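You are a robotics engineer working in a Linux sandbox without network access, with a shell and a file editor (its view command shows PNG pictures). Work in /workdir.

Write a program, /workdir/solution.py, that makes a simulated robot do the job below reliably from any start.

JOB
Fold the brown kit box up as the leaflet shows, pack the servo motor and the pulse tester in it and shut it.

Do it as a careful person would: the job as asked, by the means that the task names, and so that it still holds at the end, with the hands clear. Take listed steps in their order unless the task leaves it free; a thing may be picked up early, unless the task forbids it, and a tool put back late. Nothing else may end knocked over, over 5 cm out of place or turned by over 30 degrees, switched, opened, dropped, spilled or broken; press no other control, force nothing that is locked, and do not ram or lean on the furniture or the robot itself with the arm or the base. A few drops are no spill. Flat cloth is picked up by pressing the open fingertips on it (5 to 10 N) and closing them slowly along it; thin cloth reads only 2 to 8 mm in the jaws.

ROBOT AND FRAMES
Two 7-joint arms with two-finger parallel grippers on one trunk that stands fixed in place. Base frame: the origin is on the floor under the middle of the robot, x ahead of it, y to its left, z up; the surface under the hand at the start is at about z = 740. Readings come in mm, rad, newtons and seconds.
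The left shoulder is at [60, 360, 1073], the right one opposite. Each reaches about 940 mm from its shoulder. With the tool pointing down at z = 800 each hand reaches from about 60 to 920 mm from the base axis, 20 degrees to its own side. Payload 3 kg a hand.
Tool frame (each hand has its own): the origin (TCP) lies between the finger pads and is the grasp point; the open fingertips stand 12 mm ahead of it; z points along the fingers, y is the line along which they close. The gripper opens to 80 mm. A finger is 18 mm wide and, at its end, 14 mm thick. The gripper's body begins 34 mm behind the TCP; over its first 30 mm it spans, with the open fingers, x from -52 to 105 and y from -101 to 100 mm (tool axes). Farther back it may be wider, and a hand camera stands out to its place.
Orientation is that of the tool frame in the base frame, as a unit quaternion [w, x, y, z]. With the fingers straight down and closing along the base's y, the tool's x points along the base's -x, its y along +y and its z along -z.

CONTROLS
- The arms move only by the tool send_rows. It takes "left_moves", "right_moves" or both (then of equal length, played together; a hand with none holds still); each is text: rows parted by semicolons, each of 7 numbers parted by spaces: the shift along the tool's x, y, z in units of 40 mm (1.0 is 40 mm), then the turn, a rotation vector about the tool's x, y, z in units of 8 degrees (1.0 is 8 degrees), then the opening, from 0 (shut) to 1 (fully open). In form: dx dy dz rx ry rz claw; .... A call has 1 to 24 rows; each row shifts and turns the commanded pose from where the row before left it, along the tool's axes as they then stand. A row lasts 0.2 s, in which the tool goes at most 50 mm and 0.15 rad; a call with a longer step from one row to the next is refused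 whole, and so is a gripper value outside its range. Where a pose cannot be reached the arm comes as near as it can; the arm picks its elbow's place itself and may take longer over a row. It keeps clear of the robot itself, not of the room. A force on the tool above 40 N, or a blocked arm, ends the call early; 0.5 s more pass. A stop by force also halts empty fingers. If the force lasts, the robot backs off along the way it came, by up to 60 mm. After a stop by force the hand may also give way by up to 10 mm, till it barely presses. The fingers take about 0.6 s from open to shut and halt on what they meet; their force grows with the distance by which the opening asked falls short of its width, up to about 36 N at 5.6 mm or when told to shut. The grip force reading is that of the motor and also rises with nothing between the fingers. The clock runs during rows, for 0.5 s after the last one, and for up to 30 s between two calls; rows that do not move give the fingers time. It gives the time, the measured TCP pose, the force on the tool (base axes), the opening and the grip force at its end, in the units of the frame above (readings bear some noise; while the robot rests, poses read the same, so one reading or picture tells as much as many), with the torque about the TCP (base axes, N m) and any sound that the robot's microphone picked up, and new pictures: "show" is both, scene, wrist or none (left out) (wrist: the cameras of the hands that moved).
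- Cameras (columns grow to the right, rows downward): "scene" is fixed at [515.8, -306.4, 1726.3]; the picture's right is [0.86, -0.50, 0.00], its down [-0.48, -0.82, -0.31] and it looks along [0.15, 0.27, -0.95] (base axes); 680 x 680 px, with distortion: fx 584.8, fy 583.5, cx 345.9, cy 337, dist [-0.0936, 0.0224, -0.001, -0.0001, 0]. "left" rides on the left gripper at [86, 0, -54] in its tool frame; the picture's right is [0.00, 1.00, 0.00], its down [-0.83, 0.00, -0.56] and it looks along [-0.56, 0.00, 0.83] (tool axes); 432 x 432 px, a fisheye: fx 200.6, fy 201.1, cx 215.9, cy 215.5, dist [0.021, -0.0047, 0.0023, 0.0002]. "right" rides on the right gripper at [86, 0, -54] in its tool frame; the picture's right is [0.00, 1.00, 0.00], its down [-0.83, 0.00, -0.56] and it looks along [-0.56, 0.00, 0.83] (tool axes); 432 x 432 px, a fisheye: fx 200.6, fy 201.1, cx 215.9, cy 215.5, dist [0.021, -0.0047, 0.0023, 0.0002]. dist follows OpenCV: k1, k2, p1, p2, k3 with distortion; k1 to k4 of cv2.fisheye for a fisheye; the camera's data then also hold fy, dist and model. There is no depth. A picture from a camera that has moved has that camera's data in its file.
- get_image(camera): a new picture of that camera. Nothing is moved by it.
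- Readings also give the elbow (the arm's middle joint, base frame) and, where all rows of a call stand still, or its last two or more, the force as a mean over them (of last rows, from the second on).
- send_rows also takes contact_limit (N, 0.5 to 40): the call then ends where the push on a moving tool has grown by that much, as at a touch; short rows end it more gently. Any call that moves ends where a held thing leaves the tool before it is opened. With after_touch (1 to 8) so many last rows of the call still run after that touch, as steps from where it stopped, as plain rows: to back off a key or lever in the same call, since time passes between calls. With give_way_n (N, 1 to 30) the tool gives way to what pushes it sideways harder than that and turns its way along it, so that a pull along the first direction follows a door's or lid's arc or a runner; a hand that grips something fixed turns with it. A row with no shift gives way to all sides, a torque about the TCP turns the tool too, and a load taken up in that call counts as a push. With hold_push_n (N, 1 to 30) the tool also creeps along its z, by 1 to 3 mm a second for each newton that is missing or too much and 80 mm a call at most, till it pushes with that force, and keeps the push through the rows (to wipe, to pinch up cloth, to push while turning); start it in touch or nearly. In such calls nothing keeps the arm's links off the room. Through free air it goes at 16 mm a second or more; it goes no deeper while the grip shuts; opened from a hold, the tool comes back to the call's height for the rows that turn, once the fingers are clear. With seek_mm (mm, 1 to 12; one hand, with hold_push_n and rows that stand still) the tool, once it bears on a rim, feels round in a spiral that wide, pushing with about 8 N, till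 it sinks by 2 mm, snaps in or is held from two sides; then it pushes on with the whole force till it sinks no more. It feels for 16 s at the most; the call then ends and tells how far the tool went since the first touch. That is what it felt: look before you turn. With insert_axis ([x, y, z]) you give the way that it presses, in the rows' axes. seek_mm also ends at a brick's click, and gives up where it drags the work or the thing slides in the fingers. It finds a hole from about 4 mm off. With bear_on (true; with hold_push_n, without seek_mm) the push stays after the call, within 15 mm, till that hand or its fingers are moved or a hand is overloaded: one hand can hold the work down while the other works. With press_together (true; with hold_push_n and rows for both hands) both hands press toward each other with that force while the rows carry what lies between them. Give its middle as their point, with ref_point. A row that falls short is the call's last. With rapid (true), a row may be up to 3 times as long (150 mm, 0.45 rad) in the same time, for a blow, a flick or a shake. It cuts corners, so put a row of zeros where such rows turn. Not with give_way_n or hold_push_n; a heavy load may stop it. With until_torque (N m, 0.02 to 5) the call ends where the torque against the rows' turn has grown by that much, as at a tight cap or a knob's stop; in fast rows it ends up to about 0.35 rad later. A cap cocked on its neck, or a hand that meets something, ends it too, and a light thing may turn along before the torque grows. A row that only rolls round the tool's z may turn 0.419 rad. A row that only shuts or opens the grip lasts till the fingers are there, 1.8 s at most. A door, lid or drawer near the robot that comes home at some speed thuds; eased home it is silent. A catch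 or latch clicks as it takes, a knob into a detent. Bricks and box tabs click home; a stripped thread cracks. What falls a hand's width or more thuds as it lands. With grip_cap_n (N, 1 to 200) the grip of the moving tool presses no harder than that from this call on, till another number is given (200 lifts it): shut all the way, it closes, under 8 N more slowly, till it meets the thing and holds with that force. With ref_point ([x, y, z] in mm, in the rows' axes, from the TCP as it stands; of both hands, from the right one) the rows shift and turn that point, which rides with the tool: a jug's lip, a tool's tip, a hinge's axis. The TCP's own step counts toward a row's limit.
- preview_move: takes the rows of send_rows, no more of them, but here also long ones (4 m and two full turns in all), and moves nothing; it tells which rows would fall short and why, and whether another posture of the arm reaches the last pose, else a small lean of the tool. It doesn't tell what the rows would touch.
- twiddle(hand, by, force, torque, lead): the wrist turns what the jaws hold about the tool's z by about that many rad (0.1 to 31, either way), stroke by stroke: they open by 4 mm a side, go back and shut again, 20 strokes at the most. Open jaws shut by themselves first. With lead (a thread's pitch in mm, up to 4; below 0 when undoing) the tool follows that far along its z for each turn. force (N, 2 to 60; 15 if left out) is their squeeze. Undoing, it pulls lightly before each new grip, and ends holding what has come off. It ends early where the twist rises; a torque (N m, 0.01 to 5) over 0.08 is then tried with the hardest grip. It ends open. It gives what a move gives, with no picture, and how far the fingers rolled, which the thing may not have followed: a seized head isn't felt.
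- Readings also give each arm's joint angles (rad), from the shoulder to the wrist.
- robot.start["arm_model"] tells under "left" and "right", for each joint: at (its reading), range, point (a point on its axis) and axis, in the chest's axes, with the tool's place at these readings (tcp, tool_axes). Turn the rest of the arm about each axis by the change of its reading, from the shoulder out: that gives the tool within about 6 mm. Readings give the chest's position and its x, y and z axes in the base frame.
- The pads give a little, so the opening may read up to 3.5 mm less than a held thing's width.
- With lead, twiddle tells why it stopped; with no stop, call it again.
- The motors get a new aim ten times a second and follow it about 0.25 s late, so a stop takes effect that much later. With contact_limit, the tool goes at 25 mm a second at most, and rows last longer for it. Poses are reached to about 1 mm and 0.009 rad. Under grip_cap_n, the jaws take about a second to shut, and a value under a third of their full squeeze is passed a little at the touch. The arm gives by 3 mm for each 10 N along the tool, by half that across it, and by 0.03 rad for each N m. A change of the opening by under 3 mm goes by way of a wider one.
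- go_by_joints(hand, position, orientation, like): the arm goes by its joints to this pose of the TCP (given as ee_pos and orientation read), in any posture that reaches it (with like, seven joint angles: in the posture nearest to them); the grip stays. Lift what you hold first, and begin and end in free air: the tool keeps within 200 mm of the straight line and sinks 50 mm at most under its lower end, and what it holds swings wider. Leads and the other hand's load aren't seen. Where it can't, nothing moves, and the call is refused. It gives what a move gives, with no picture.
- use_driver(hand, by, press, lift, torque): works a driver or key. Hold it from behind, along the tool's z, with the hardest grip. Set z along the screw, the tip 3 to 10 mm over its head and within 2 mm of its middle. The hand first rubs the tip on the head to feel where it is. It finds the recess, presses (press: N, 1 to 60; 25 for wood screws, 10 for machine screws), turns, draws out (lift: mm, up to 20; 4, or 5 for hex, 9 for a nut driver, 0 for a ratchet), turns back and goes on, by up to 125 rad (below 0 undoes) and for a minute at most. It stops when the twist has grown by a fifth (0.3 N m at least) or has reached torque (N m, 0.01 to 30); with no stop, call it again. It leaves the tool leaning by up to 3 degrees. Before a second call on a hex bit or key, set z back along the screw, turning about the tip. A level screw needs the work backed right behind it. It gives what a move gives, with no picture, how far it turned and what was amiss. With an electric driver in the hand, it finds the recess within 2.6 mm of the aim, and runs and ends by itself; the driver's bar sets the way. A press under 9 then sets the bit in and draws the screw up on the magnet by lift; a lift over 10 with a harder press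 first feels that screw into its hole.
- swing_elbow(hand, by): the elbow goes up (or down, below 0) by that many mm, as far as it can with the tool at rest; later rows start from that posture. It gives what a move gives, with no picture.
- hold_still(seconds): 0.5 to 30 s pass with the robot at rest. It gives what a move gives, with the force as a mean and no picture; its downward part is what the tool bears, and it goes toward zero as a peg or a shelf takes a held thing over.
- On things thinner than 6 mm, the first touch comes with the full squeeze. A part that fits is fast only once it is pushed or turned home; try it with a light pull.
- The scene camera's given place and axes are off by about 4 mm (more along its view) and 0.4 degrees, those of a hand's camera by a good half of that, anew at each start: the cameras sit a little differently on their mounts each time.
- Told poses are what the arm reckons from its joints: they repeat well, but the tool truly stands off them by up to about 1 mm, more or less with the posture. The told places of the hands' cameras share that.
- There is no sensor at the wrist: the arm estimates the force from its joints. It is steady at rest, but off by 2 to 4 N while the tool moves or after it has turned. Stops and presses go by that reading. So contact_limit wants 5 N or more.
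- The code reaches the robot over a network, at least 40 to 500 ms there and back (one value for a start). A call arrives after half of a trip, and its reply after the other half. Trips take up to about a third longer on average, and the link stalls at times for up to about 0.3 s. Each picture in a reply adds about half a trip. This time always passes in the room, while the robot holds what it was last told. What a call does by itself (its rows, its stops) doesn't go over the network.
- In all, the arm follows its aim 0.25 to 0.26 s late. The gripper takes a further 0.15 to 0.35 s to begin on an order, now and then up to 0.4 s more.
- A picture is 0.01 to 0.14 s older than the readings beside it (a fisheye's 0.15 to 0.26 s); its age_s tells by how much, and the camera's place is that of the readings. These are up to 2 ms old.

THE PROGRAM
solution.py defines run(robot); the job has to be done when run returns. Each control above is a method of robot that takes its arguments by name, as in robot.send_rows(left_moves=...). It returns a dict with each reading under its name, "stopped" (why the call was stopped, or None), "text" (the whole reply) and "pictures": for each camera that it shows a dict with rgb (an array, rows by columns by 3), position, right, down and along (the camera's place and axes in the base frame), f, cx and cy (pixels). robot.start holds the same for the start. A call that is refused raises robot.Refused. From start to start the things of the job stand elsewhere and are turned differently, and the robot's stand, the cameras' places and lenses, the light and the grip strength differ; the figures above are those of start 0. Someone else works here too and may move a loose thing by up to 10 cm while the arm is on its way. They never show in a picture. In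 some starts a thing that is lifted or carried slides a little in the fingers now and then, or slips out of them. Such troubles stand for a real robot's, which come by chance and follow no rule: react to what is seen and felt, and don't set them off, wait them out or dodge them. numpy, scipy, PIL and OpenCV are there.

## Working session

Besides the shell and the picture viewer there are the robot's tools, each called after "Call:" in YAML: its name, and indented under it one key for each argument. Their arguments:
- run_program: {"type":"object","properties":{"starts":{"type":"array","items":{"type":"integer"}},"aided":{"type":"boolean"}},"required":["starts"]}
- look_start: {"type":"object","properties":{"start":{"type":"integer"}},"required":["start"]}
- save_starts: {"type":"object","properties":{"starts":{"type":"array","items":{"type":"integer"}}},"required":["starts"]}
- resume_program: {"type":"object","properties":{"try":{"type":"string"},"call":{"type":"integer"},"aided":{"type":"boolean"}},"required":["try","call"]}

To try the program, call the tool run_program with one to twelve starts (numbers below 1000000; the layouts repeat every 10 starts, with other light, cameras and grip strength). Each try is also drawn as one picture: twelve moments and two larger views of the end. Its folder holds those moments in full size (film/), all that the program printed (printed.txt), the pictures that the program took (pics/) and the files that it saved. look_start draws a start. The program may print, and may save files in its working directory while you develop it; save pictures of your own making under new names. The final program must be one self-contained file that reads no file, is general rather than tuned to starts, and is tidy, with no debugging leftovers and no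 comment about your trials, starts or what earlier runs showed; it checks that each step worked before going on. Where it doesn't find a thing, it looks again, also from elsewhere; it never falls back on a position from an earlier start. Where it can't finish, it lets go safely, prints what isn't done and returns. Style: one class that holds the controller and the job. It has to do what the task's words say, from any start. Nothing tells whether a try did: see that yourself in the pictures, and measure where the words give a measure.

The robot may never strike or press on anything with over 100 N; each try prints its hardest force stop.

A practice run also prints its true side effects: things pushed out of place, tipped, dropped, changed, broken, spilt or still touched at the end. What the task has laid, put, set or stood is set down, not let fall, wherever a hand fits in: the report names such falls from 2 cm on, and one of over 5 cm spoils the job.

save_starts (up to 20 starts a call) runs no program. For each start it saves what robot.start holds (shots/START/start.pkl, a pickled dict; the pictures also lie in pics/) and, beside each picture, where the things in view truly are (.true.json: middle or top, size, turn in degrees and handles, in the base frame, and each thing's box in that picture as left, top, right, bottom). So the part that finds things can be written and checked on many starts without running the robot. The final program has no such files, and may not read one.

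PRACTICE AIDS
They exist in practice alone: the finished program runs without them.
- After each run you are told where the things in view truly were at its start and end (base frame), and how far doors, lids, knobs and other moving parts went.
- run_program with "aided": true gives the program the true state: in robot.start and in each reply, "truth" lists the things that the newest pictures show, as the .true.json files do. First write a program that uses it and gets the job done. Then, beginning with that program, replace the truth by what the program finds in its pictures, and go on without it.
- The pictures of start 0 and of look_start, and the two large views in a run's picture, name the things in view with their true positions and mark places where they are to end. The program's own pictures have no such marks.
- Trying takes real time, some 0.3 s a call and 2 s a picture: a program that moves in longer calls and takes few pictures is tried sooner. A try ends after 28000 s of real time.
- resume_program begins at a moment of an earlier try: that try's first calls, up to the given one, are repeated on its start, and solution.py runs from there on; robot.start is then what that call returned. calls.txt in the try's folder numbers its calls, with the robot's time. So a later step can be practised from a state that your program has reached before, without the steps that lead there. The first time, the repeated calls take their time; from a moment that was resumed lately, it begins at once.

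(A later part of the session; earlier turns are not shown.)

```bash
cd /workdir; cat src/see.py
```

```text
    # ---- Cameras ----

    def snap(self, *hands):
        """Take pictures with these hands' cameras, fingers open and at rest."""
        self.move(**{hand: [self.aim[hand][:2] + (80.,)] * 3 for hand in hands}, show='wrist')
        for hand in hands:
            self.take_bearings(hand)
        self.views = [self.view(hand, self.reply['pictures'][hand]) for hand in hands]

    def view(self, hand, picture):
        """A picture with its colours reckoned against the mat's, and the gripper masked out."""
        rgb = cv2.GaussianBlur(picture['rgb'].astype(np.float32), (0, 0), 0.6) + 3
        rows, columns = np.indices(rgb.shape[:2])
        across, down = np.abs(columns - picture['cx']) / picture['f'], (rows - picture['cy']) / picture['fy']
        fingers = (down > 0.22) & (across > 0.29) & (across < 0.42 + 1.3 * (down - 0.1))
        valid = (np.hypot(across, down) < 1.1) & (down < 0.66 - 0.17 * across ** 2) & ~fingers
        red, blue = np.log(rgb[..., 0] / rgb[..., 1]), np.log(rgb[..., 2] / rgb[..., 1])
        mat = valid & (red < -0.08) & (blue < 0.05) & (rgb[..., 1] > 20)
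        if mat.sum() < 500:
            raise RuntimeError('the %s camera does not see the table' % hand)
        rgb = rgb / np.median(rgb[mat], axis=0)
        view = {'mount': slice(6 * HANDS.index(hand), 6 * HANDS.index(hand) + 6), 'lens': picture,
                'axes': np.array([picture['right'], picture['down'], picture['along']], float),
                'valid': valid.astype(np.float32), 'light': rgb[..., 1], 'warm': rgb[..., 0] - 1.27 * rgb[..., 1],
                'red': red - np.median(red[mat]), 'blue': blue - np.median(blue[mat])}
        return {**view, 'card': self.cardness(view) * valid}

    def camera(self, view, mounts=None):
        mount = (self.mounts if mounts is None else mounts)[view['mount']]
        axes = Rotation.from_rotvec(mount[3:], degrees=True).as_matrix() @ view['axes']
        return view['lens']['position'] + mount[:3] @ view['axes'], axes

    def project(self, view, points, mounts=None):
        lens, (position, axes) = view['lens'], self.camera(view, mounts)
        seen = (points - position) @ axes.T
        radius = np.hypot(seen[..., 0], seen[..., 1]) + 1e-9
        angle = np.arctan2(radius, seen[..., 2])
        scale = angle * np.polyval([*lens['dist'][3::-1], 1.], angle ** 2) / radius
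        return seen[..., :2] * scale[..., None] * (lens['f'], lens['fy']) + (lens['cx'], lens['cy'])

    @staticmethod
    def sample(image, pixels):
        grid = np.asarray(pixels, np.float32)
        flat = grid if grid.ndim == 3 else grid.reshape(-1, 1, 2)
        return cv2.remap(np.asarray(image, np.float32), flat, None, cv2.INTER_LINEAR).reshape(grid.shape[:-1])

    def from_above(self, view, image, corner=MAP_CORNER, cell=CELL, cells=MAP_CELLS):
        """An image laid out on the table's plane; the first index is along x."""
        plane = np.dstack([*(np.indices(cells) * cell + np.reshape(corner, (2, 1, 1))), np.full(cells, TABLE)])
        return self.sample(image * view['valid'], self.project(view, plane))

    def shadow(self, view, points):
        """Where points fall on the table's plane as this camera sees them."""
        position = self.camera(view)[0]
        drop = np.maximum(position[2] - points[..., 2:], 20.)
        return position[:2] + (points[..., :2] - position[:2]) * (position[2] - TABLE) / drop

    @staticmethod
    def paint(shapes, corner=MAP_CORNER, cell=CELL, cells=MAP_CELLS):
        """A map of the convex hulls of sets of points."""
        image = np.zeros(cells, np.uint8)
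        for shape in shapes:
            indices = np.round((np.asarray(shape)[:, :2] - corner) / cell * 8).astype(np.int32)
            cv2.fillConvexPoly(image, cv2.convexHull(indices[:, ::-1].copy()), 1, shift=3)
        return image

    @staticmethod
    def lookup(table_map, points):
        indices = np.round((np.asarray(points)[..., :2] - MAP_CORNER) / CELL).astype(int)
        indices = np.clip(indices, 0, np.subtract(MAP_CELLS, 1))
        return table_map[indices[..., 0], indices[..., 1]]

    @staticmethod
    def is_mat(view):
        return (np.abs(view['red']) < 0.16) & (np.abs(view['blue']) < 0.25)

    @staticmethod
    def cardness(view):
        """From -1 for what cannot be card to 1 for what looks like it."""
        orange = view['red'] - view['blue']
        signs = [(orange - 0.47) / 0.08, (view['red'] - 0.27) / 0.1, (view['blue'] + 0.75) / 0.1,
                 (1.7 - view['light']) / 0.2, (view['light'] - 0.3) / 0.15]
        return np.clip(np.min(signs, axis=0), -1., 1.)

    # ---- The table ----

    def find_edge(self):
        """Fit a line to where the mat begins."""
        points = []
        for view in self.views:
            warm = self.from_above(view, view['warm'], cell=1., cells=(400, 1200))[:, ::8]
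            mat = self.from_above(view, self.is_mat(view), cell=1., cells=(400, 1200))[:, ::8] > 0.5
            for column in np.flatnonzero(np.abs(MAP_CORNER[1] + 8 * np.arange(150) - view['lens']['position'][1]) < 260):
                runs = np.flatnonzero(np.convolve(mat[8:, column], np.ones(10), 'valid') == 10) + 8
                if len(runs):
                    fall = np.maximum(-np.diff(warm[runs[0] - 5:runs[0] + 4, column]), 0.) ** 2 + 1e-9
                    points.append(MAP_CORNER + (runs[0] - 4.5 + np.arange(8) @ fall / fall.sum(), 8 * column))
        if len(points) < 20:
            raise RuntimeError("the table's edge is not in view")
        x, y = np.transpose(points)
        trials = [np.abs(x - slope * y - (x - slope * y)[:, None]) < 2.5 for slope in np.arange(-0.2, 0.2, 0.005)]
        on_line = max((row for trial in trials for row in trial), key=np.sum)
        slope, start = np.polyfit(y[on_line], x[on_line], 1)
        self.edge = np.array([start - RIM, 0., -np.degrees(np.arctan(slope))])

    def map_clutter(self):
        """Strike from the clutter what shows as bare mat, tape or a part of the job."""
        bare = np.zeros(MAP_CELLS, np.uint8)
        for view in self.views:
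            tape = (view['red'] > 0.2) & (view['blue'] < -0.2)
            bare |= self.from_above(view, self.is_mat(view) | tape) > 0.5
        job = [self.shadow(view, shape) for view in self.views for shape in self.box_shapes() + self.item_shapes()]
        bare |= cv2.dilate(self.paint(job), np.ones((11, 11), np.uint8))
        self.clutter &= 1 - cv2.morphologyEx(bare, cv2.MORPH_CLOSE, np.ones((7, 7), np.uint8))

    @staticmethod
    def room(occupied):
        """Map of the distance to the nearest occupied cell."""
        return CELL * np.minimum(cv2.distanceTransform(1 - occupied, cv2.DIST_L2, 5), 500.)

    # ---- The things to pack ----

    def block(self, name, place=None):
        """Corners of a thing's body at a place, or of all of it where it was last seen."""
        size, more = ITEMS[name]
        corners = np.array([(u, v, w) for u in (-0.5, 0.5) for v in (-0.5, 0.5) for w in (0., 1.)])
        if place is None:
            return self.point(corners * np.add(size, (2 * more, 2 * more, 0.)), self.items[name])
        return self.point(corners * size, place)

    def item_shapes(self, but=None):
        return [self.block(name) for name in self.items if name != but]

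    def see_item(self, name):
        """Look for a thing in the newest pictures; True if it is there."""
        found = []
        for view in self.views:
            grey = (0.17 - np.hypot(view['red'] - SERVO_GREY[0], view['blue'] - SERVO_GREY[1])) / 0.06
            if name == 'servo motor':
                score = np.clip(np.minimum(grey, (1.3 - view['light']) / 0.2), -1., 1.)
            else:
                score = np.clip(np.maximum((view['blue'] - view['red'] / 2 - 0.3) / 0.1, np.minimum(grey, 0.)), -1., 1.)
            mask = cv2.morphologyEx(np.uint8(self.from_above(view, score) > 0.2), cv2.MORPH_CLOSE, np.ones((3, 3)))
            _, _, boxes, middles = cv2.connectedComponentsWithStats(mask)
            for (_, _, *size, area), middle in zip(boxes, MAP_CORNER + CELL * middles[:, ::-1]):
                if 800 < area * CELL ** 2 < 6500 and max(size) * CELL < 115 and self.edge[0] < middle[0] < 950:
                    found.append(self.fit_item(name, view, score, middle))
        found = [(fit - np.linalg.norm(place[:2] - where[:2]) / 2500, place) for fit, place, where in found if fit > 0.55]
        if found:
            self.items[name] = max(found, key=lambda pair: pair[0])[1]
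        return bool(found)

    def fit_item(self, name, view, score, middle):
        """Match a thing's outline to a blob; gives the overlap, the place and the camera's position."""
        corner, cells, slack = middle - 75., (151, 151), 14
        patch = self.from_above(view, score, corner, 1., cells)
        position = self.camera(view)[0]
        place = np.append(middle + (position[:2] - middle) * 9 / (position[2] - TABLE), 0.)
        for yaws in (np.arange(0., 180., 6.), np.arange(-5., 5.1, 1.)):
            matches = []
            for yaw in place[2] + yaws:
                shape = self.shadow(view, self.block(name, (*place[:2], yaw)))
                outline = self.paint([shape], corner, 1., cells)[slack:-slack, slack:-slack].astype(np.float32)
                _, best, _, (j, i) = cv2.minMaxLoc(cv2.matchTemplate(patch, outline, cv2.TM_CCORR))
                matches.append((best, yaw, i, j, outline))
            _, yaw, i, j, outline = max(matches, key=lambda match: match[0])
            place = np.array([place[0] + 0.92 * (i - slack), place[1] + 0.92 * (j - slack), yaw])
        blob = patch[i:i + len(outline), j:j + len(outline)] > 0.2
        return np.sum(blob & (outline > 0)) / np.sum(blob | (outline > 0)), place, position

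    # ---- The box ----

    @staticmethod
    def cut_pieces():
        """The blank as convex pieces: (panel, outline counter-clockwise)."""
        pieces = [(name, half + [(-u, v) for u, v in half[::-1]]) for name, half in MIDDLE_OUTLINES.items()]
        for name, outline in SIDE_OUTLINES.items():
            for side, points in (('far ', outline), ('near ', [(-u, v) for u, v in outline[::-1]])):
                pieces.append(('inner wall' if name == 'tab' else side + name, points))
        return [(name, np.array(outline)) for name, outline in pieces]

    def panels(self, place, folds):
        """For each panel, the turn and shift that take it from the flat blank to the base frame."""
        frames = {'base': (turn(Z, place[2]), np.append(place[:2], TABLE))}
        for name, (parent, outward, distance) in HINGES.items():
            fold, crease = turn(np.cross(outward, Z), folds[name]), distance * outward + CARD / 2 * Z
            axes, shift = frames[parent]
            frames[name] = axes @ fold, shift + axes @ (crease - fold @ crease)
        return frames

    def box_shapes(self, place=None):
        frames = self.panels(self.box if place is None else place, self.folds)
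        return [np.insert(outline, 2, CARD / 2, axis=1) @ frames[name][0].T + frames[name][1]
                for name, outline in self.pieces]

    def depths(self, frames, origin, rays):
        """How far each ray goes till it meets the card (inf if it never does)."""
        nearest = np.full(len(rays), np.inf)
        for name, outline in self.pieces:
            axes, shift = frames[name]
            sides = np.roll(outline, -1, axis=0) - outline
            normals = np.vstack([np.insert(sides[:, ::-1] * (1, -1), 2, 0., axis=1), Z, -Z])
            limits = np.append(np.sum(normals[:-2, :2] * outline, axis=1), (CARD, 0.))
            slopes = (normals @ axes.T) @ rays.T + 1e-12
            reach = (limits - normals @ ((origin - shift) @ axes))[:, None] / slopes
            enter = np.where(slopes < 0, reach, 0.).max(axis=0)
            leave = np.where(slopes > 0, reach, np.inf).min(axis=0)
            nearest = np.where(enter < leave, np.minimum(nearest, enter), nearest)
        return nearest

    def rim_points(self):
        """Points along the edges of both faces of every piece: panel, flat position, direction."""
        names, points, directions = [], [], []
        for name, outline in self.pieces:
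            for start, end in zip(outline, np.roll(outline, -1, axis=0)):
                length = np.linalg.norm(end - start)
                count = int(length / 6)
                for share, face in [((i + 0.5) / count, face) for i in range(count) for face in (0., CARD)]:
                    names.append(name)
                    points.append((*start + share * (end - start), face))
                    directions.append((*(end - start) / length, 0.))
        return np.array(names), np.array(points), np.array(directions)

    @staticmethod
    def carried(frames, names, points):
        placed = np.zeros(points.shape)
        for name, (axes, shift) in frames.items():
            placed[names == name] = points[names == name] @ axes.T + shift
        return placed

    def contours(self, view, frames, names, points, directions):
        """The rim points that lie on a visible contour: their indices, pixels and outward normals,
        and whether more card lies behind them."""
        origin = self.camera(view)[0]
        placed = self.carried(frames, names, points)
        distance = np.linalg.norm(placed - origin, axis=1)
        rays = (placed - origin) / distance[:, None]
        aside = np.cross(rays, self.carried(frames, names, points + directions) - placed)
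        aside *= 0.001 / (np.linalg.norm(aside, axis=1, keepdims=True) + 1e-9)
        one, other = self.depths(frames, origin, np.vstack([rays + aside, rays - aside])).reshape(2, -1) - distance
        pixels = self.project(view, placed)
        normals = self.project(view, origin + rays + aside * np.where(one > other, 1., -1.)[:, None]) - pixels
        normals /= np.linalg.norm(normals, axis=1, keepdims=True) + 1e-12
        keep = np.flatnonzero((np.abs(np.minimum(one, other)) < 4) & (np.maximum(one, other) > 6)
                              & (self.sample(view['valid'], pixels) > 0.99))
        return keep, pixels[keep], normals[keep], np.isfinite(np.maximum(one, other))[keep]

    def profiles(self, image, pixels, normals, offsets):
        """Samples of an image across a contour, each averaged a little along it."""
        across = pixels[:, None] + offsets[:, None] * normals[:, None]
        along = normals[:, None, ::-1] * (1, -1)
        return np.mean([self.sample(image, across + step * along) for step in (-1.2, 0., 1.2)], axis=0)

    def match_outline(self, view, pixels, normals, width):
        """How far out the step from card to mat lies from each contour pixel (nan if there is none)."""
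        offsets = np.arange(-width - 2.5, width + 2.6, 0.5)
        warm, red, valid = (self.profiles(view[key], pixels, normals, offsets) for key in ('warm', 'red', 'valid'))
        fall = warm[:, 3:-7] + warm[:, 4:-6] - warm[:, 6:-4] - warm[:, 7:-3]
        fits = (red[:, :-10] > 0.3) & (np.abs(red[:, 10:]) < 0.17) & (valid[:, :-10] * valid[:, 10:] > 0.99)
        peaks = fits[:, 1:-1] & (fall[:, 1:-1] >= fall[:, :-2]) & (fall[:, 1:-1] > fall[:, 2:])
        merit = np.where(peaks, fall[:, 1:-1] / (1 + (offsets[6:-6] / width) ** 2), 0.)
        best, each = merit.argmax(axis=1), np.arange(len(pixels))
        before, top, after = (fall[each, best + k] for k in range(3))
        found = offsets[6:-6][best] + 0.25 * (after - before) / np.maximum(2 * top - before - after, 1e-6)
        return np.where(merit[each, best] > 0.08, found, np.nan)

    def fit_box(self, loose, widths, calibrate=False):
        """Fit the box's place and folds to its outline against the mat; gives the share that fits.

        With calibrate the cameras' places on their mounts are refined too.
        """
        rim = self.rim_points()
        state = np.concatenate([self.box, list(self.folds.values()), self.mounts])
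        prior, count = state.copy(), len(HINGES)
        weight = np.diag(np.concatenate([[1e-4] * 3, [0.03 if name in loose else 1. for name in HINGES], np.zeros(12)]))
        weight[-12:, -12:] = self.mount_weight * (1. if calibrate else 1e6)

        def frames(values):
            return self.panels(values[:3], dict(zip(HINGES, values[3:3 + count])))

        def offsets(values, matches):
            placed = self.carried(frames(values), *rim[:2])
            return np.concatenate([np.sum((self.project(view, placed[keep], values[-12:]) - target) * normals, axis=1)
                                   for view, keep, target, normals in matches])

        for width in widths:
            matches, expected = [], 0
            for view in self.views:
                keep, pixels, normals, backed = self.contours(view, frames(state), *rim)
                on_table = self.shadow(view, self.carried(frames(state), *rim[:2])[keep])[:, 0] > self.edge[0] + 15
                keep, pixels, normals = (array[on_table & ~backed] for array in (keep, pixels, normals))
                if len(keep):
                    found = self.match_outline(view, pixels, normals, width)
                    good = np.isfinite(found)
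                    matches.append((view, keep[good], (pixels + found[:, None] * normals)[good], normals[good]))
                    expected += len(keep)
            if sum(len(match[1]) for match in matches) < 30:
                return 0.
            errors = offsets(state, matches)
            slopes = np.transpose([(offsets(state + 0.01 * unit, matches) - errors) / 0.01 for unit in np.eye(len(state))])
            step = np.zeros(len(state))
            for _ in range(6):
                trust = 1. / (1 + ((errors + slopes @ step) / (width / 5)) ** 2)
                normal = slopes.T @ (trust[:, None] * slopes) + weight
                step = -np.linalg.solve(normal, slopes.T @ (trust * errors) + weight @ (state - prior))
            state = state + step
            self.box, self.mounts = state[:3], state[-12:]
            self.folds = dict(zip(HINGES, state[3:3 + count]))
        share = np.sum(np.abs(errors + slopes @ step) < 1.2) / expected
        if calibrate and share > 0.55:
            self.mount_weight = np.linalg.inv(np.linalg.inv(normal)[-12:, -12:])
        else:
            self.mounts = prior[-12:]
        return share

    def likeness(self, rim):
        """How well the box as it is reckoned explains the pictures: card within it, an edge at each contour."""
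        frames, total = self.panels(self.box, self.folds), 0.
        rings = [np.linspace(shape, np.roll(shape, -1, axis=0), 4, False, axis=1).reshape(-1, 3) for shape in self.box_shapes()]
        for view in self.views:
            covered = np.zeros(view['card'].shape, np.uint8)
            for ring in np.split(self.project(view, np.vstack(rings)), np.cumsum([len(ring) for ring in rings[:-1]])):
                cv2.fillPoly(covered, [np.int32(8 * ring)], 1, shift=3)
            total += cv2.mean(view['card'], covered)[0] * cv2.countNonZero(covered) / 25
            _, pixels, normals, _ = self.contours(view, frames, *rim)
            if len(pixels):
                light, red = (self.profiles(view[key], pixels, normals, np.arange(-1.5, 2.)) for key in ('light', 'red'))
                step = np.hypot(np.log(light[:, 2:] / light[:, :-2]), red[:, 2:] - red[:, :-2]).max(axis=1)
                total += np.sum(np.tanh(step / 0.12) - 0.8)
        return total

    def scan_folds(self, expected):
        """Try each of these creases at all angles, alone and against the next one, and keep the likeliest."""
        moved = set(expected)
        for name, (parent, _, _) in HINGES.items():
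            if parent in moved:
                moved.add(name)
        rim = self.rim_points()
        rim = [array[np.isin(rim[0], list(moved))] for array in rim]
        ways = [{name: 1} for name in expected]
        ways += [{HINGES[name][0]: 1, name: -1} for name in expected
                 if HINGES[name][0] in expected and np.allclose(HINGES[name][1], HINGES[HINGES[name][0]][1])]
        for steps in (np.arange(-120., 121., 5.), np.arange(-15., 16., 2.5), np.arange(-3., 3.1, 1.)):
            for way in ways:
                start, trials = self.folds, []
                for step in steps:
                    self.folds = {**start, **{name: start[name] + sign * step for name, sign in way.items()}}
                    if not step or all(min(expected[name] - 15, -6) < self.folds[name] < max(expected[name] + 8, 60)
                                       for name in way):
                        trials.append((self.likeness(rim) - self.surprise(expected), self.folds))
                self.folds = max(trials, key=lambda trial: trial[0])[1]

    def surprise(self, expected):
        return sum(min(0.3 * abs(self.folds[name] - angle), 7.) for name, angle in expected.items())

    def search_box(self, around, distance, yaws):
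        """Coarse search for the place at which the box covers the most card."""
        frames = self.panels(np.zeros(3), self.folds)
        names, points, _ = self.rim_points()
        middles = {name: np.append(outline.mean(axis=0), CARD / 2) for name, outline in self.pieces[::-1]}
        inside = 0.85 * points[::5] + 0.15 * np.array([middles[name] for name in names[::5]])
        spots = self.carried(frames, names[::5], inside) - TABLE * Z
        spots = spots[spots[:, 2] < 70]
        maps = [cv2.GaussianBlur(self.from_above(view, view['card']), (0, 0), 2) for view in self.views]
        best = np.array(around, float)
        for reach, step, turns in ((distance, 10., np.arange(-yaws, yaws + 1, 5.)), (9., 3., np.arange(-4., 4.1, 1.))):
            steps = np.arange(-reach, reach + 1, step)
            shifts = np.array([(x, y, 0.) for x in steps for y in steps])
            trials = []
            for yaw in best[2] + turns:
                placed = self.point(spots, (*best[:2], yaw)) + shifts[:, None]
                scores = sum(self.lookup(card, self.shadow(view, placed)).sum(axis=1) for view, card in zip(self.views, maps))
                trials.append((scores.max(), *best[:2] + shifts[scores.argmax(), :2], yaw))
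            best = np.array(max(trials)[1:])
        self.box = best
```

```bash
cd /workdir; cat src/look.py src/fold.py
```

```text
    # ---- Looking ----

    def survey(self, station):
        self.fly(**{hand: (np.append(spot, TABLE + TIP + OVER_LID), facing(0), 80.) for hand, spot in zip(HANDS, station)})
        self.snap(*HANDS)

    def find_blank(self):
        """Find the table's edge and the blank, whose known outline also shows how the cameras sit."""
        for station in STATIONS:
            self.survey(station)
            overview = self.views
            self.find_edge()
            self.search_box(self.by_edge(170., -110.), 220., 35.)
            if self.fit_box((), (8., 4., 3.)) < 0.45:
                continue
            self.hover(10., 75., -205., HOVER)
            self.views = self.views + overview
            if self.fit_box((), (8., 5., 4., 3., 3.), calibrate=True) > 0.55:
                self.views = overview
                self.find_edge()
                return
        raise RuntimeError('the blank is nowhere to be seen')

    def find_items(self, *names):
        """Survey the table, from other stations too if need be, till these things are seen."""
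        for station in STATIONS:
            self.survey(station)
            names = [name for name in names if not self.see_item(name)]
            self.map_clutter()
            if not names:
                return
        raise RuntimeError('the %s is nowhere to be seen' % names[0])

    def hover(self, u, front, back, height=None):
        """Take pictures from over two spots along the box."""
        self.fly(**{hand: self.nearer(hand, self.at((u, v, height or self.headroom(hand)), facing(SIDEWAYS[hand])))
                    for hand, v in zip(HANDS, (front, back))})
        self.lower_elbows()
        self.snap(*HANDS)

    def read_box(self, expected):
        """Take the box's place, and the folds of these panels, from the newest pictures; True if it shows."""
        place, before = self.box, self.folds
        share, readings = 0., []
        for search in (False, True):
            for folds in [{**before, **expected}] + [before] * bool(expected):
                self.box, self.folds = place, folds
                if search:
                    self.search_box(place, 120., 30.)
                self.fit_box((), (8., 5., 3.))
                self.scan_folds(expected)
                share = self.fit_box(expected, (4., 3.))
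                readings.append((self.likeness(self.rim_points()) - self.surprise(expected), share, self.box, self.folds))
            _, share, self.box, self.folds = max(readings, key=lambda reading: reading[0])
            if share > 0.6:
                break
        if share < 0.35:
            self.box, self.folds = place, before
        return share >= 0.35

    def look(self, expected=None):
        """See where the box stands, and how far the panels are folded that should be at these angles."""
        expected = expected or {}
        over = 10. + 35. * ('far side' in expected) - 50. * ('near side' in expected)
        for station in STATIONS:
            self.hover(over, 75., -300. if self.folds['front wall'] > 75 else -205.)
            if self.read_box(expected):
                return
            self.survey(station)
            self.search_box(self.by_edge(170., -110.), 220., 35.)
        raise RuntimeError('the box is nowhere to be seen')
    # ---- Sliding the box ----

    def by_edge(self, inset, y):
        """The place square to the table's edge whose middle lies that far in from it."""
        x0, y0, yaw = self.edge
        return np.append(self.point((inset, y - y0, 0.), self.edge)[:2], yaw)

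    def lid_place(self):
        """Where the lid is folded: no farther to the right than lets the left hand reach the lid's root."""
        across = self.edge[0] + 50. - SHOULDER['left'][0]
        return self.by_edge(33., SHOULDER['left'][1] + 160. - np.sqrt((REACH - 10) ** 2 - across ** 2))

    def tray_place(self):
        """Where the walls are folded, midway between the arms; the near side overhangs."""
        return self.by_edge(41., self.lid_place()[1] - 85.)

    def stands_at(self, place, inset=3., along=12., yaw=1.5):
        u, v = self.local(self.box, place)
        return abs(u) < inset and abs(v) < along and abs(self.box[2] - place[2]) < yaw

    def glide(self, start, goal):
        """Places from start to goal, easing in and out."""
        count = int((np.linalg.norm(goal[:2] - start[:2]) + 6 * abs(goal[2] - start[2])) / 12) + 2
        return [start + (goal - start) * t for t in (1 - np.cos(np.linspace(0, np.pi, count + 1)[1:])) / 2]

    def slide_blank(self, goal):
        """Clamp the flat blank end to end between the shut fingers and slide it."""
        start = self.box.copy()
        while np.linalg.norm(self.point((-12., FRONT_END + 17, 0.), start)[:2] - SHOULDER['left']) > REACH:
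            start[:2] += 2 * ray(start[2] + 90)
            if start[1] > SHOULDER['left'][1]:
                raise RuntimeError('the blank is out of reach')
        heights = dict.fromkeys(HANDS, 0.)

        def jaw(hand, place, gap, up=0.):
            v = FRONT_END + 9 + gap if hand == 'left' else FLAP_END - 9 - gap
            return self.at((-8., v, heights[hand] + up), facing(SIDEWAYS[hand]), 0., place=place)

        for up in (70., 25., 8.):
            self.move(up / 3 + 2, left=[jaw('left', start, 8., up)], right=[jaw('right', self.box, 8., up)])
        for hand, place in (('left', start), ('right', self.box)):
            if self.go(hand, jaw(hand, place, 8., -4.), step=1.5, contact_limit=7.):
                heights[hand] = self.reply[hand + '_ee_pos'][2] - TABLE - TIP
            if heights[hand] > 2:
                raise RuntimeError('the %s fingers came down on something' % hand)
            self.go(hand, jaw(hand, place, 8., 0.8))
        slack = self.force('left') - self.force('right')
        for gap in (-1.5, -2.3, -3.1):
            self.move(4., **{hand: [jaw(hand, start, gap, 0.8)] for hand in HANDS})
            if (self.force('left') - self.force('right') - slack)[:2] @ ray(start[2] + 90) > 9:
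                break
        self.move(**{hand: [jaw(hand, place, gap, 0.8) for place in self.glide(start, goal)] for hand in HANDS})
        self.move(5., **{hand: [jaw(hand, goal, 8., 1.)] for hand in HANDS})
        self.box = goal

    def drag_tray(self, goal):
        """Pinch the finished front wall and drag the box by it."""
        self.approach(left=self.at((0., 83., 30.), facing(0), 40.))
        if not 5 < self.grip('left', 0., grip_cap_n=200.) < 15:
            raise RuntimeError('the front wall is not between the fingers')
        self.go('left', *[self.at((0., 83., 30.), facing(0), 0., place=place) for place in self.glide(self.box, goal)])
        self.grip('left', 40.)
        self.box = goal

    def push_onto_table(self, goal):
        """Push the shut box by its near wall till none of it overhangs."""
        def fingers(place, gap):
            return self.at((-92. - gap, 0., 18.), facing(0), place=place)

        self.park('left')
        self.approach(right=fingers(self.box, 10.))
        self.go('right', fingers(self.box, 0.), *[fingers(place, 0.) for place in self.glide(self.box, goal)],
                fingers(goal, 12.), step=8.)
        self.box = goal

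    # ---- Folding ----

    def scoop(self, crease, outward, length, angle, tilt, depth=12., push=2., lean=0.):
        """The right hand's outer pad under the free edge of a panel that stands at that angle."""
        def plane(a):
            cos, sin = ray(a)
            return cos * outward + sin * Z, cos * Z - sin * outward

        along, inward = plane(angle)
        edge = np.asarray(crease) + length * along - 1.5 * inward
        along, inward = plane(max(angle, 90 - tilt))
        axes = turn(np.cross(Z, outward), tilt) @ turn(X, lean) @ facing(90)
        return self.at(edge - depth * along + push * inward, axes, part=(0., -40. * outward[0], TIP))

    def fold_far(self, crease, length, held, v, fold, lean):
        """Fold a panel that lies on the table: rock the card over the table's edge to get under it."""
        pivot = np.array([-self.local(self.point((0., held[1], 0.)), self.edge)[0], 0., 0.])

        def rocked(spot, rock):
            return pivot + turn(Y, -rock) @ (np.asarray(spot) - pivot)

        def holder(rock, depth):
            return self.sunk('left', self.at(rocked((*held, 3.), rock), turn(Y, -rock) @ facing(-90)), depth)

        def finger(rock, angle, depth, push=2., tilt=18.):
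            return self.scoop(rocked((crease, v, 1.5), rock), X, length, angle, tilt, depth, push, lean)

        rock = 9.
        room = rocked((crease + length, v, 1.5), rock)[2] - 8.3 - 9 * ray(lean)[1]
        deepest = room / ray(18)[0]
        ready = finger(rock, rock, deepest, -12.)
        self.approach(left=self.shifted(holder(0., 0.), up=6), right=self.shifted(ready, up=10))
        self.move(5., left=[holder(0., 0.)] + [holder(a, 4.) for a in np.linspace(0., rock, 4)], right=[ready])
        self.go('right', finger(rock, rock, deepest, 3.), step=5.)
        shares = span(0., 1., 0.21)
        self.move(left=[holder(rock * (1 - t), 4 + 4 * t) for t in shares],
                  right=[finger(rock * (1 - t), rock + (38 - rock) * t, deepest + (12 - deepest) * t, 4.)
                         for t in shares])
        self.bear('left', 24.)
        self.crease(lambda angle, tilt: finger(0., angle, 12. if angle < 60 else 10., tilt=tilt), 38., 18., *fold)

    def fold_near(self, crease, length, v, fold, lean):
        """Fold a panel that overhangs the table's edge."""
        def finger(angle, tilt, push=2.):
            return self.scoop((-crease, v, 1.5), -X, length, angle, tilt, 14. if angle < 60 else 12., push, lean)

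        self.approach(right=self.shifted(finger(0., 25., -8.), u=-8))
        self.crease(finger, 0., 25., *fold)

    def crease(self, finger, start, tilt, most, last_tilt):
        """Sweep a panel over, hold it there, and let it come back on the finger."""
        def path(angles):
            return [finger(a, np.interp(a, [120., most], [tilt, last_tilt])) for a in angles]

        self.go('right', *path([start, *span(start, most, 9.)] + [most] * 10), *path(span(most, 0.46 * most, 9.)))

    def fold_side(self, side):
        if side == 'far':
            self.fold_far(81.5, 48., (-28., 58.), -58., (160., 25.), 0.)
        else:
            self.press('left', self.at((5., 97., 3.), facing(-180)), 22.)
            self.fold_near(81.5, 48., -62., (156., 25.), 0.)

    def fold_wing(self, side):
        if side == 'far':
            self.fold_far(77., 39.5, (-23., -153.), -258., (175., 6.), 15.)
        else:
            self.press('left', self.at((12., -160., 3.), facing(-90), 40.), 22.)
            self.fold_near(77., 39.5, -262., (175., 6.), 15.)

    def fold_ears(self, end):
        """Swing each ear in with one finger, then pinch it against its side wall."""
        if end == 'back':
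            hand, forward, gap = 'right', -Y, 12.
            self.press('left', self.at((5., 97., 3.), facing(-180)), 22.)
        else:
            hand, forward, gap = 'left', Y, 15.
            self.press('right', self.at((0., -58., 3.), facing(90)), 22.)
        for ear, inward in (('far %s ear' % end, -X), ('near %s ear' % end, X)):
            if self.folds[ear] > EAR_FOLDED:
                continue

            def finger(out, across, swing, opening, up=0.):
                cos, sin = ray(swing)
                along, ahead = cos * forward + sin * inward, cos * inward - sin * forward
                cos, sin = ray(np.interp(swing, [8., 50.], [4., 18.]))
                x_axis, z_axis = -cos * ahead - sin * Z, sin * ahead - cos * Z
                y_axis = np.cross(z_axis, x_axis)
                spot = (83. + out) * forward + (across - 83.5) * inward + (13. + up) * Z
                part = (-9., np.sign(y_axis @ along) * (opening / 2 + 7), TIP)
                return self.at(spot, np.column_stack([x_axis, y_axis, z_axis]), opening, part)

            arc = [finger(*44 * ray(a - 2), max(a, 8.), 50.) for a in np.linspace(0., 90., 12)]
            pinch, loose = finger(-29., gap + 7.5, 90., gap), finger(-29., 36., 90., 44.)
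            self.approach(**{hand: finger(44., -22., 8., 50.)})
            self.go(hand, *arc, finger(-29., 36., 90., 42.), pinch, pinch, pinch, step=12.)
            self.go(hand, loose, loose, finger(0., 42., 90., 50., 4.), finger(10., 42., 90., 50., 60.), step=20.)
            self.go(hand, self.over(self.aim[hand], HOVER))

    def lift_end(self, hand, edge, angle, u, lean, depth, push=2.):
        """A leaning hand's far finger under the free edge (v, height) of a panel at one end."""
        sign = 1. if hand == 'left' else -1.
        cos, sin = ray(max(angle, 90 - lean))
        v, height = np.asarray(edge) - depth * np.array([sign * cos, sin]) + push * np.array([-sign * sin, cos])
        return self.at((u, v, height), turn(X, -sign * lean) @ facing(SIDEWAYS[hand]), part=(-9., sign * 47., TIP))

    def raise_front(self):
        """Swing the front wall up by its overhanging corner and tip its top over the ears."""
        def finger(angle, push=2.):
            crease, length = ((86.5, 1.5), 101.5) if angle <= 100 else ((84., 50.), 52.)
            slope = angle if angle <= 100 else angle + (180 - angle) / 8
            return self.lift_end('left', crease + length * ray(slope) + 1.5 * ray(slope - 90), slope, -58., 25., 15., push)

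        self.press('right', self.at((0., -58., 3.), facing(90)), 22.)
        self.approach(left=self.shifted(finger(0., -10.), v=9))
        self.go('left', finger(0., -6.), *map(finger, [0., *span(0., 100., 8.), *span(100., 170., 9.)]))
        self.go('left', *map(finger, [*span(170., 100., 9.), *span(100., 50., 9.)]), finger(50., -20.))

    def lock_front(self):
        """Roll the inner wall down over the ears and press on the wall's top till the tabs click."""
        def fingers(angle):
            """The inner finger holds the inner wall at that angle while the outer one backs the front wall."""
            lean = np.interp(angle, [215., 262.], [20., 0.])
            crease = np.array([np.interp(angle, [100., 190.], [83., 79.5]), np.interp(angle, [100., 190.], [55., 49.5])])
            length = np.interp(angle, [100., 159., 160., 220.], [32., 40., 26., 30.])
            v, height = crease + length * ray(angle) + ray(angle - 90)
            opening = 41. if angle < 212 else (90.5 - v) / ray(lean)[0]
            pad = -opening / 2 - (14. if angle < 160 else 0.)
            return self.at((40., v, height), turn(X, -lean) @ facing(0), opening, (0., pad, TIP))

        def astride(height):
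            return self.at((40., 83., height), facing(0), 0.)

        start = 100. if self.folds['wall top'] + self.folds['inner wall'] < 60 else 165.
        self.heard = ''
        self.press('right', self.at((0., -62., 3.), facing(90)), 22.)
        self.approach(left=self.shifted(fingers(start), v=60, up=-6))
        self.go('left', fingers(start), *map(fingers, span(start, 180., 8.)), step=15.)
        for angle in (187., 194., 201., 208., 218., 230., 243., 255., 266.):
            self.ease('left', fingers(angle))
        self.grip('left', 0., grip_cap_n=200.)
        self.grip('left', 0., grip_cap_n=5.)
        self.go('left', astride(10.), self.sunk('left', astride(7.), 4.), step=2.5)
        for newtons, cap in [(20., 8.), (24., 4.)] + [(28., 2.), (28., 10.), (28., 5.), (28., 3.)] * TRIES:
            if self.heard.count('click') > 1:
                break
            self.bear('left', newtons)
            self.grip('left', 0., grip_cap_n=cap)
        self.go('left', astride(9.), step=5.)
        self.grip('left', 30., grip_cap_n=200.)

    @staticmethod
    def on_lid(wall, slope, length, out=1.5):
        """(v, height) of a spot on the lid's outside; wall and slope are angles from flat."""
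        spot = (86.5, 1.5) + 48 * ray(wall) + length * ray(slope) + out * ray(slope - 90)
        return spot * (-1., 1.)

    def hold_front(self, newtons):
        """Press on the front wall's top, leaning away from the lid's path."""
        self.press('left', self.at((0., 83., 51.5), turn(X, -35) @ facing(-90), 50., (9., 0., TIP)), newtons)

    def raise_back(self):
        """Swing the lid over till the back wall stands upright; both spring half way back."""
        def by_edge(slope, push=2.5):
            wall = np.interp(slope, [0., 15., 60., 135.], [0., 8., 33., 88.])
            lean = np.interp(slope, [5., 30., 80., 135.], [25., 42., 42., 25.])
            depth = np.interp(slope, [0., 30.], [14., 18.])
            return self.lift_end('right', self.on_lid(wall, slope, 202.5), slope, -53., lean, depth, push)

        def fingertips(v, height, lean):
            return self.at((0., v, max(height, 11.)), turn(X, lean) @ facing(90), 40., (-9., 0., TIP))

        def from_behind(slope):
            wall = np.interp(slope, [0., 60., 135.], [0., 38., 88.])
            length = np.interp(slope, [0., 20., 50., 135.], [167., 156., 140., 146.])
            return fingertips(*self.on_lid(wall, slope, length), np.interp(slope, [0., 40., 80., 135.], [25., 42., 42., 25.]))

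        self.hold_front(15.)
        if self.folds['flap'] < 20:
            finger, start = by_edge, self.shifted(by_edge(0., -10.), v=-6)
        else:
            finger, start = from_behind, fingertips(-336., 11., 25.)
        self.approach(right=start)
        self.go('right', finger(0.), step=10.)
        self.folds.update(LID_UP)
        self.go('right', *map(finger, span(0., 135., 4.5)))
        self.go('right', *map(finger, span(135., 42., 5.)), self.shifted(finger(42.), v=-50))

    def lay_lid_down(self):
        """Lay the lid back on the table, which backs it while its wings are creased."""
        def finger(slope, gap=0.):
            wall = np.interp(slope, [8., 54.], [0., 37.])
            return self.at((0., *self.on_lid(wall, slope, 180., -1.5 - gap)), facing(90), 40., (9., 0., TIP))

        slope = self.slope()
        self.hold_front(15.)
        self.approach(right=finger(slope, 30.))
        self.go('right', *map(finger, [*span(slope, 0., 4.)] + [0.] * 10), *map(finger, span(0., 25., 6.)))
        self.folds.update(LID_DOWN)

    def fold_flap(self):
        def finger(angle, push=2.):
            edge = ((297.5, 1.5) + 39.5 * ray(angle) + 1.5 * ray(angle - 90)) * (-1., 1.)
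            return self.lift_end('right', edge, angle, -53., 25., 12., push)

        self.press('left', self.at((12., -160., 3.), facing(-90), 40.), 22.)
        self.approach(right=self.shifted(finger(0., -10.), v=-6))
        self.go('right', finger(0., -6.), *map(finger, [0., *span(0., 100., 9.), *span(100., 45., 9.)]), finger(45., -20.))

    def shut_lid(self):
        """The right hand cradles back wall and lid and lowers them; the left tucks the flap in."""
        def behind(slope):
            wall = np.interp(slope, [54., 100.], [37., 68.])
            return self.at((0., *self.on_lid(wall, slope, 148.)), turn(X, 35) @ facing(0), part=(0., 101., -34.))

        def fingertip(slope):
            wall, lean = np.interp(slope, [100., 135.], [68., 88.]), np.interp(slope, [100., 135.], [35., 45.])
            return self.at((0., *self.on_lid(wall, slope, 82.)), turn(X, lean) @ facing(0), part=(0., 54., TIP))

        def cradle(ajar):
            """The rear finger holds the back wall upright and the front one the lid that far open."""
            offset = 1.5 - ray(ajar + 90) @ (-2., -16.5)
            lean = ajar + np.degrees(np.arcsin(offset / 80))
            return self.at((0., -88.5, 33.), turn(X, lean) @ facing(0), part=(0., -40., TIP))

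        def tucker(v, height):
            return self.at((0., v, height), turn(X, -30) @ facing(-90), 50., (-9., 0., TIP))

        def on_flap(ajar, fold):
            return tucker(*(-86.5, 49.5) + 163 * ray(ajar) + 25 * ray(ajar - fold) + 1.5 * ray(ajar - fold + 90))

        self.hold_front(10.)
        start = self.shifted(behind(54.), v=-35)
        above = self.shifted(start, v=-40, up=90)
        self.go('right', self.over(above, OVER_LID), above, start)
        self.go('right', *map(behind, span(48., 100., 6.)), *map(fingertip, span(97., 135., 5.5)), cradle(41.))
        self.go('left', self.shifted(self.aim['left'], up=20), self.shifted(self.aim['left'], v=70, up=30), step=20.)
        self.go('right', *map(cradle, span(41., 22., 4.)))
        self.go('left', self.shifted(on_flap(22., 35.), v=40, up=10), on_flap(22., 35.),
                *[on_flap(22., fold) for fold in span(35., 98., 9.5)], step=20.)
        self.move(left=[on_flap(18., 101.), on_flap(14., 104.), tucker(75., 64.), tucker(76., 64.)],
                  right=[cradle(ajar) for ajar in (18., 14., 12., 10.)])
        self.go('left', tucker(90., 66.), tucker(130., 100.), step=15.)
        self.go('right', *map(cradle, (7., 4., 1., -1., -2., -2.)))
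        self.go('right', self.shifted(cradle(-2.), v=-8, up=8), self.shifted(cradle(-2.), v=-40, up=70),
                self.shifted(cradle(-2.), v=-220, up=120), step=20.)
```

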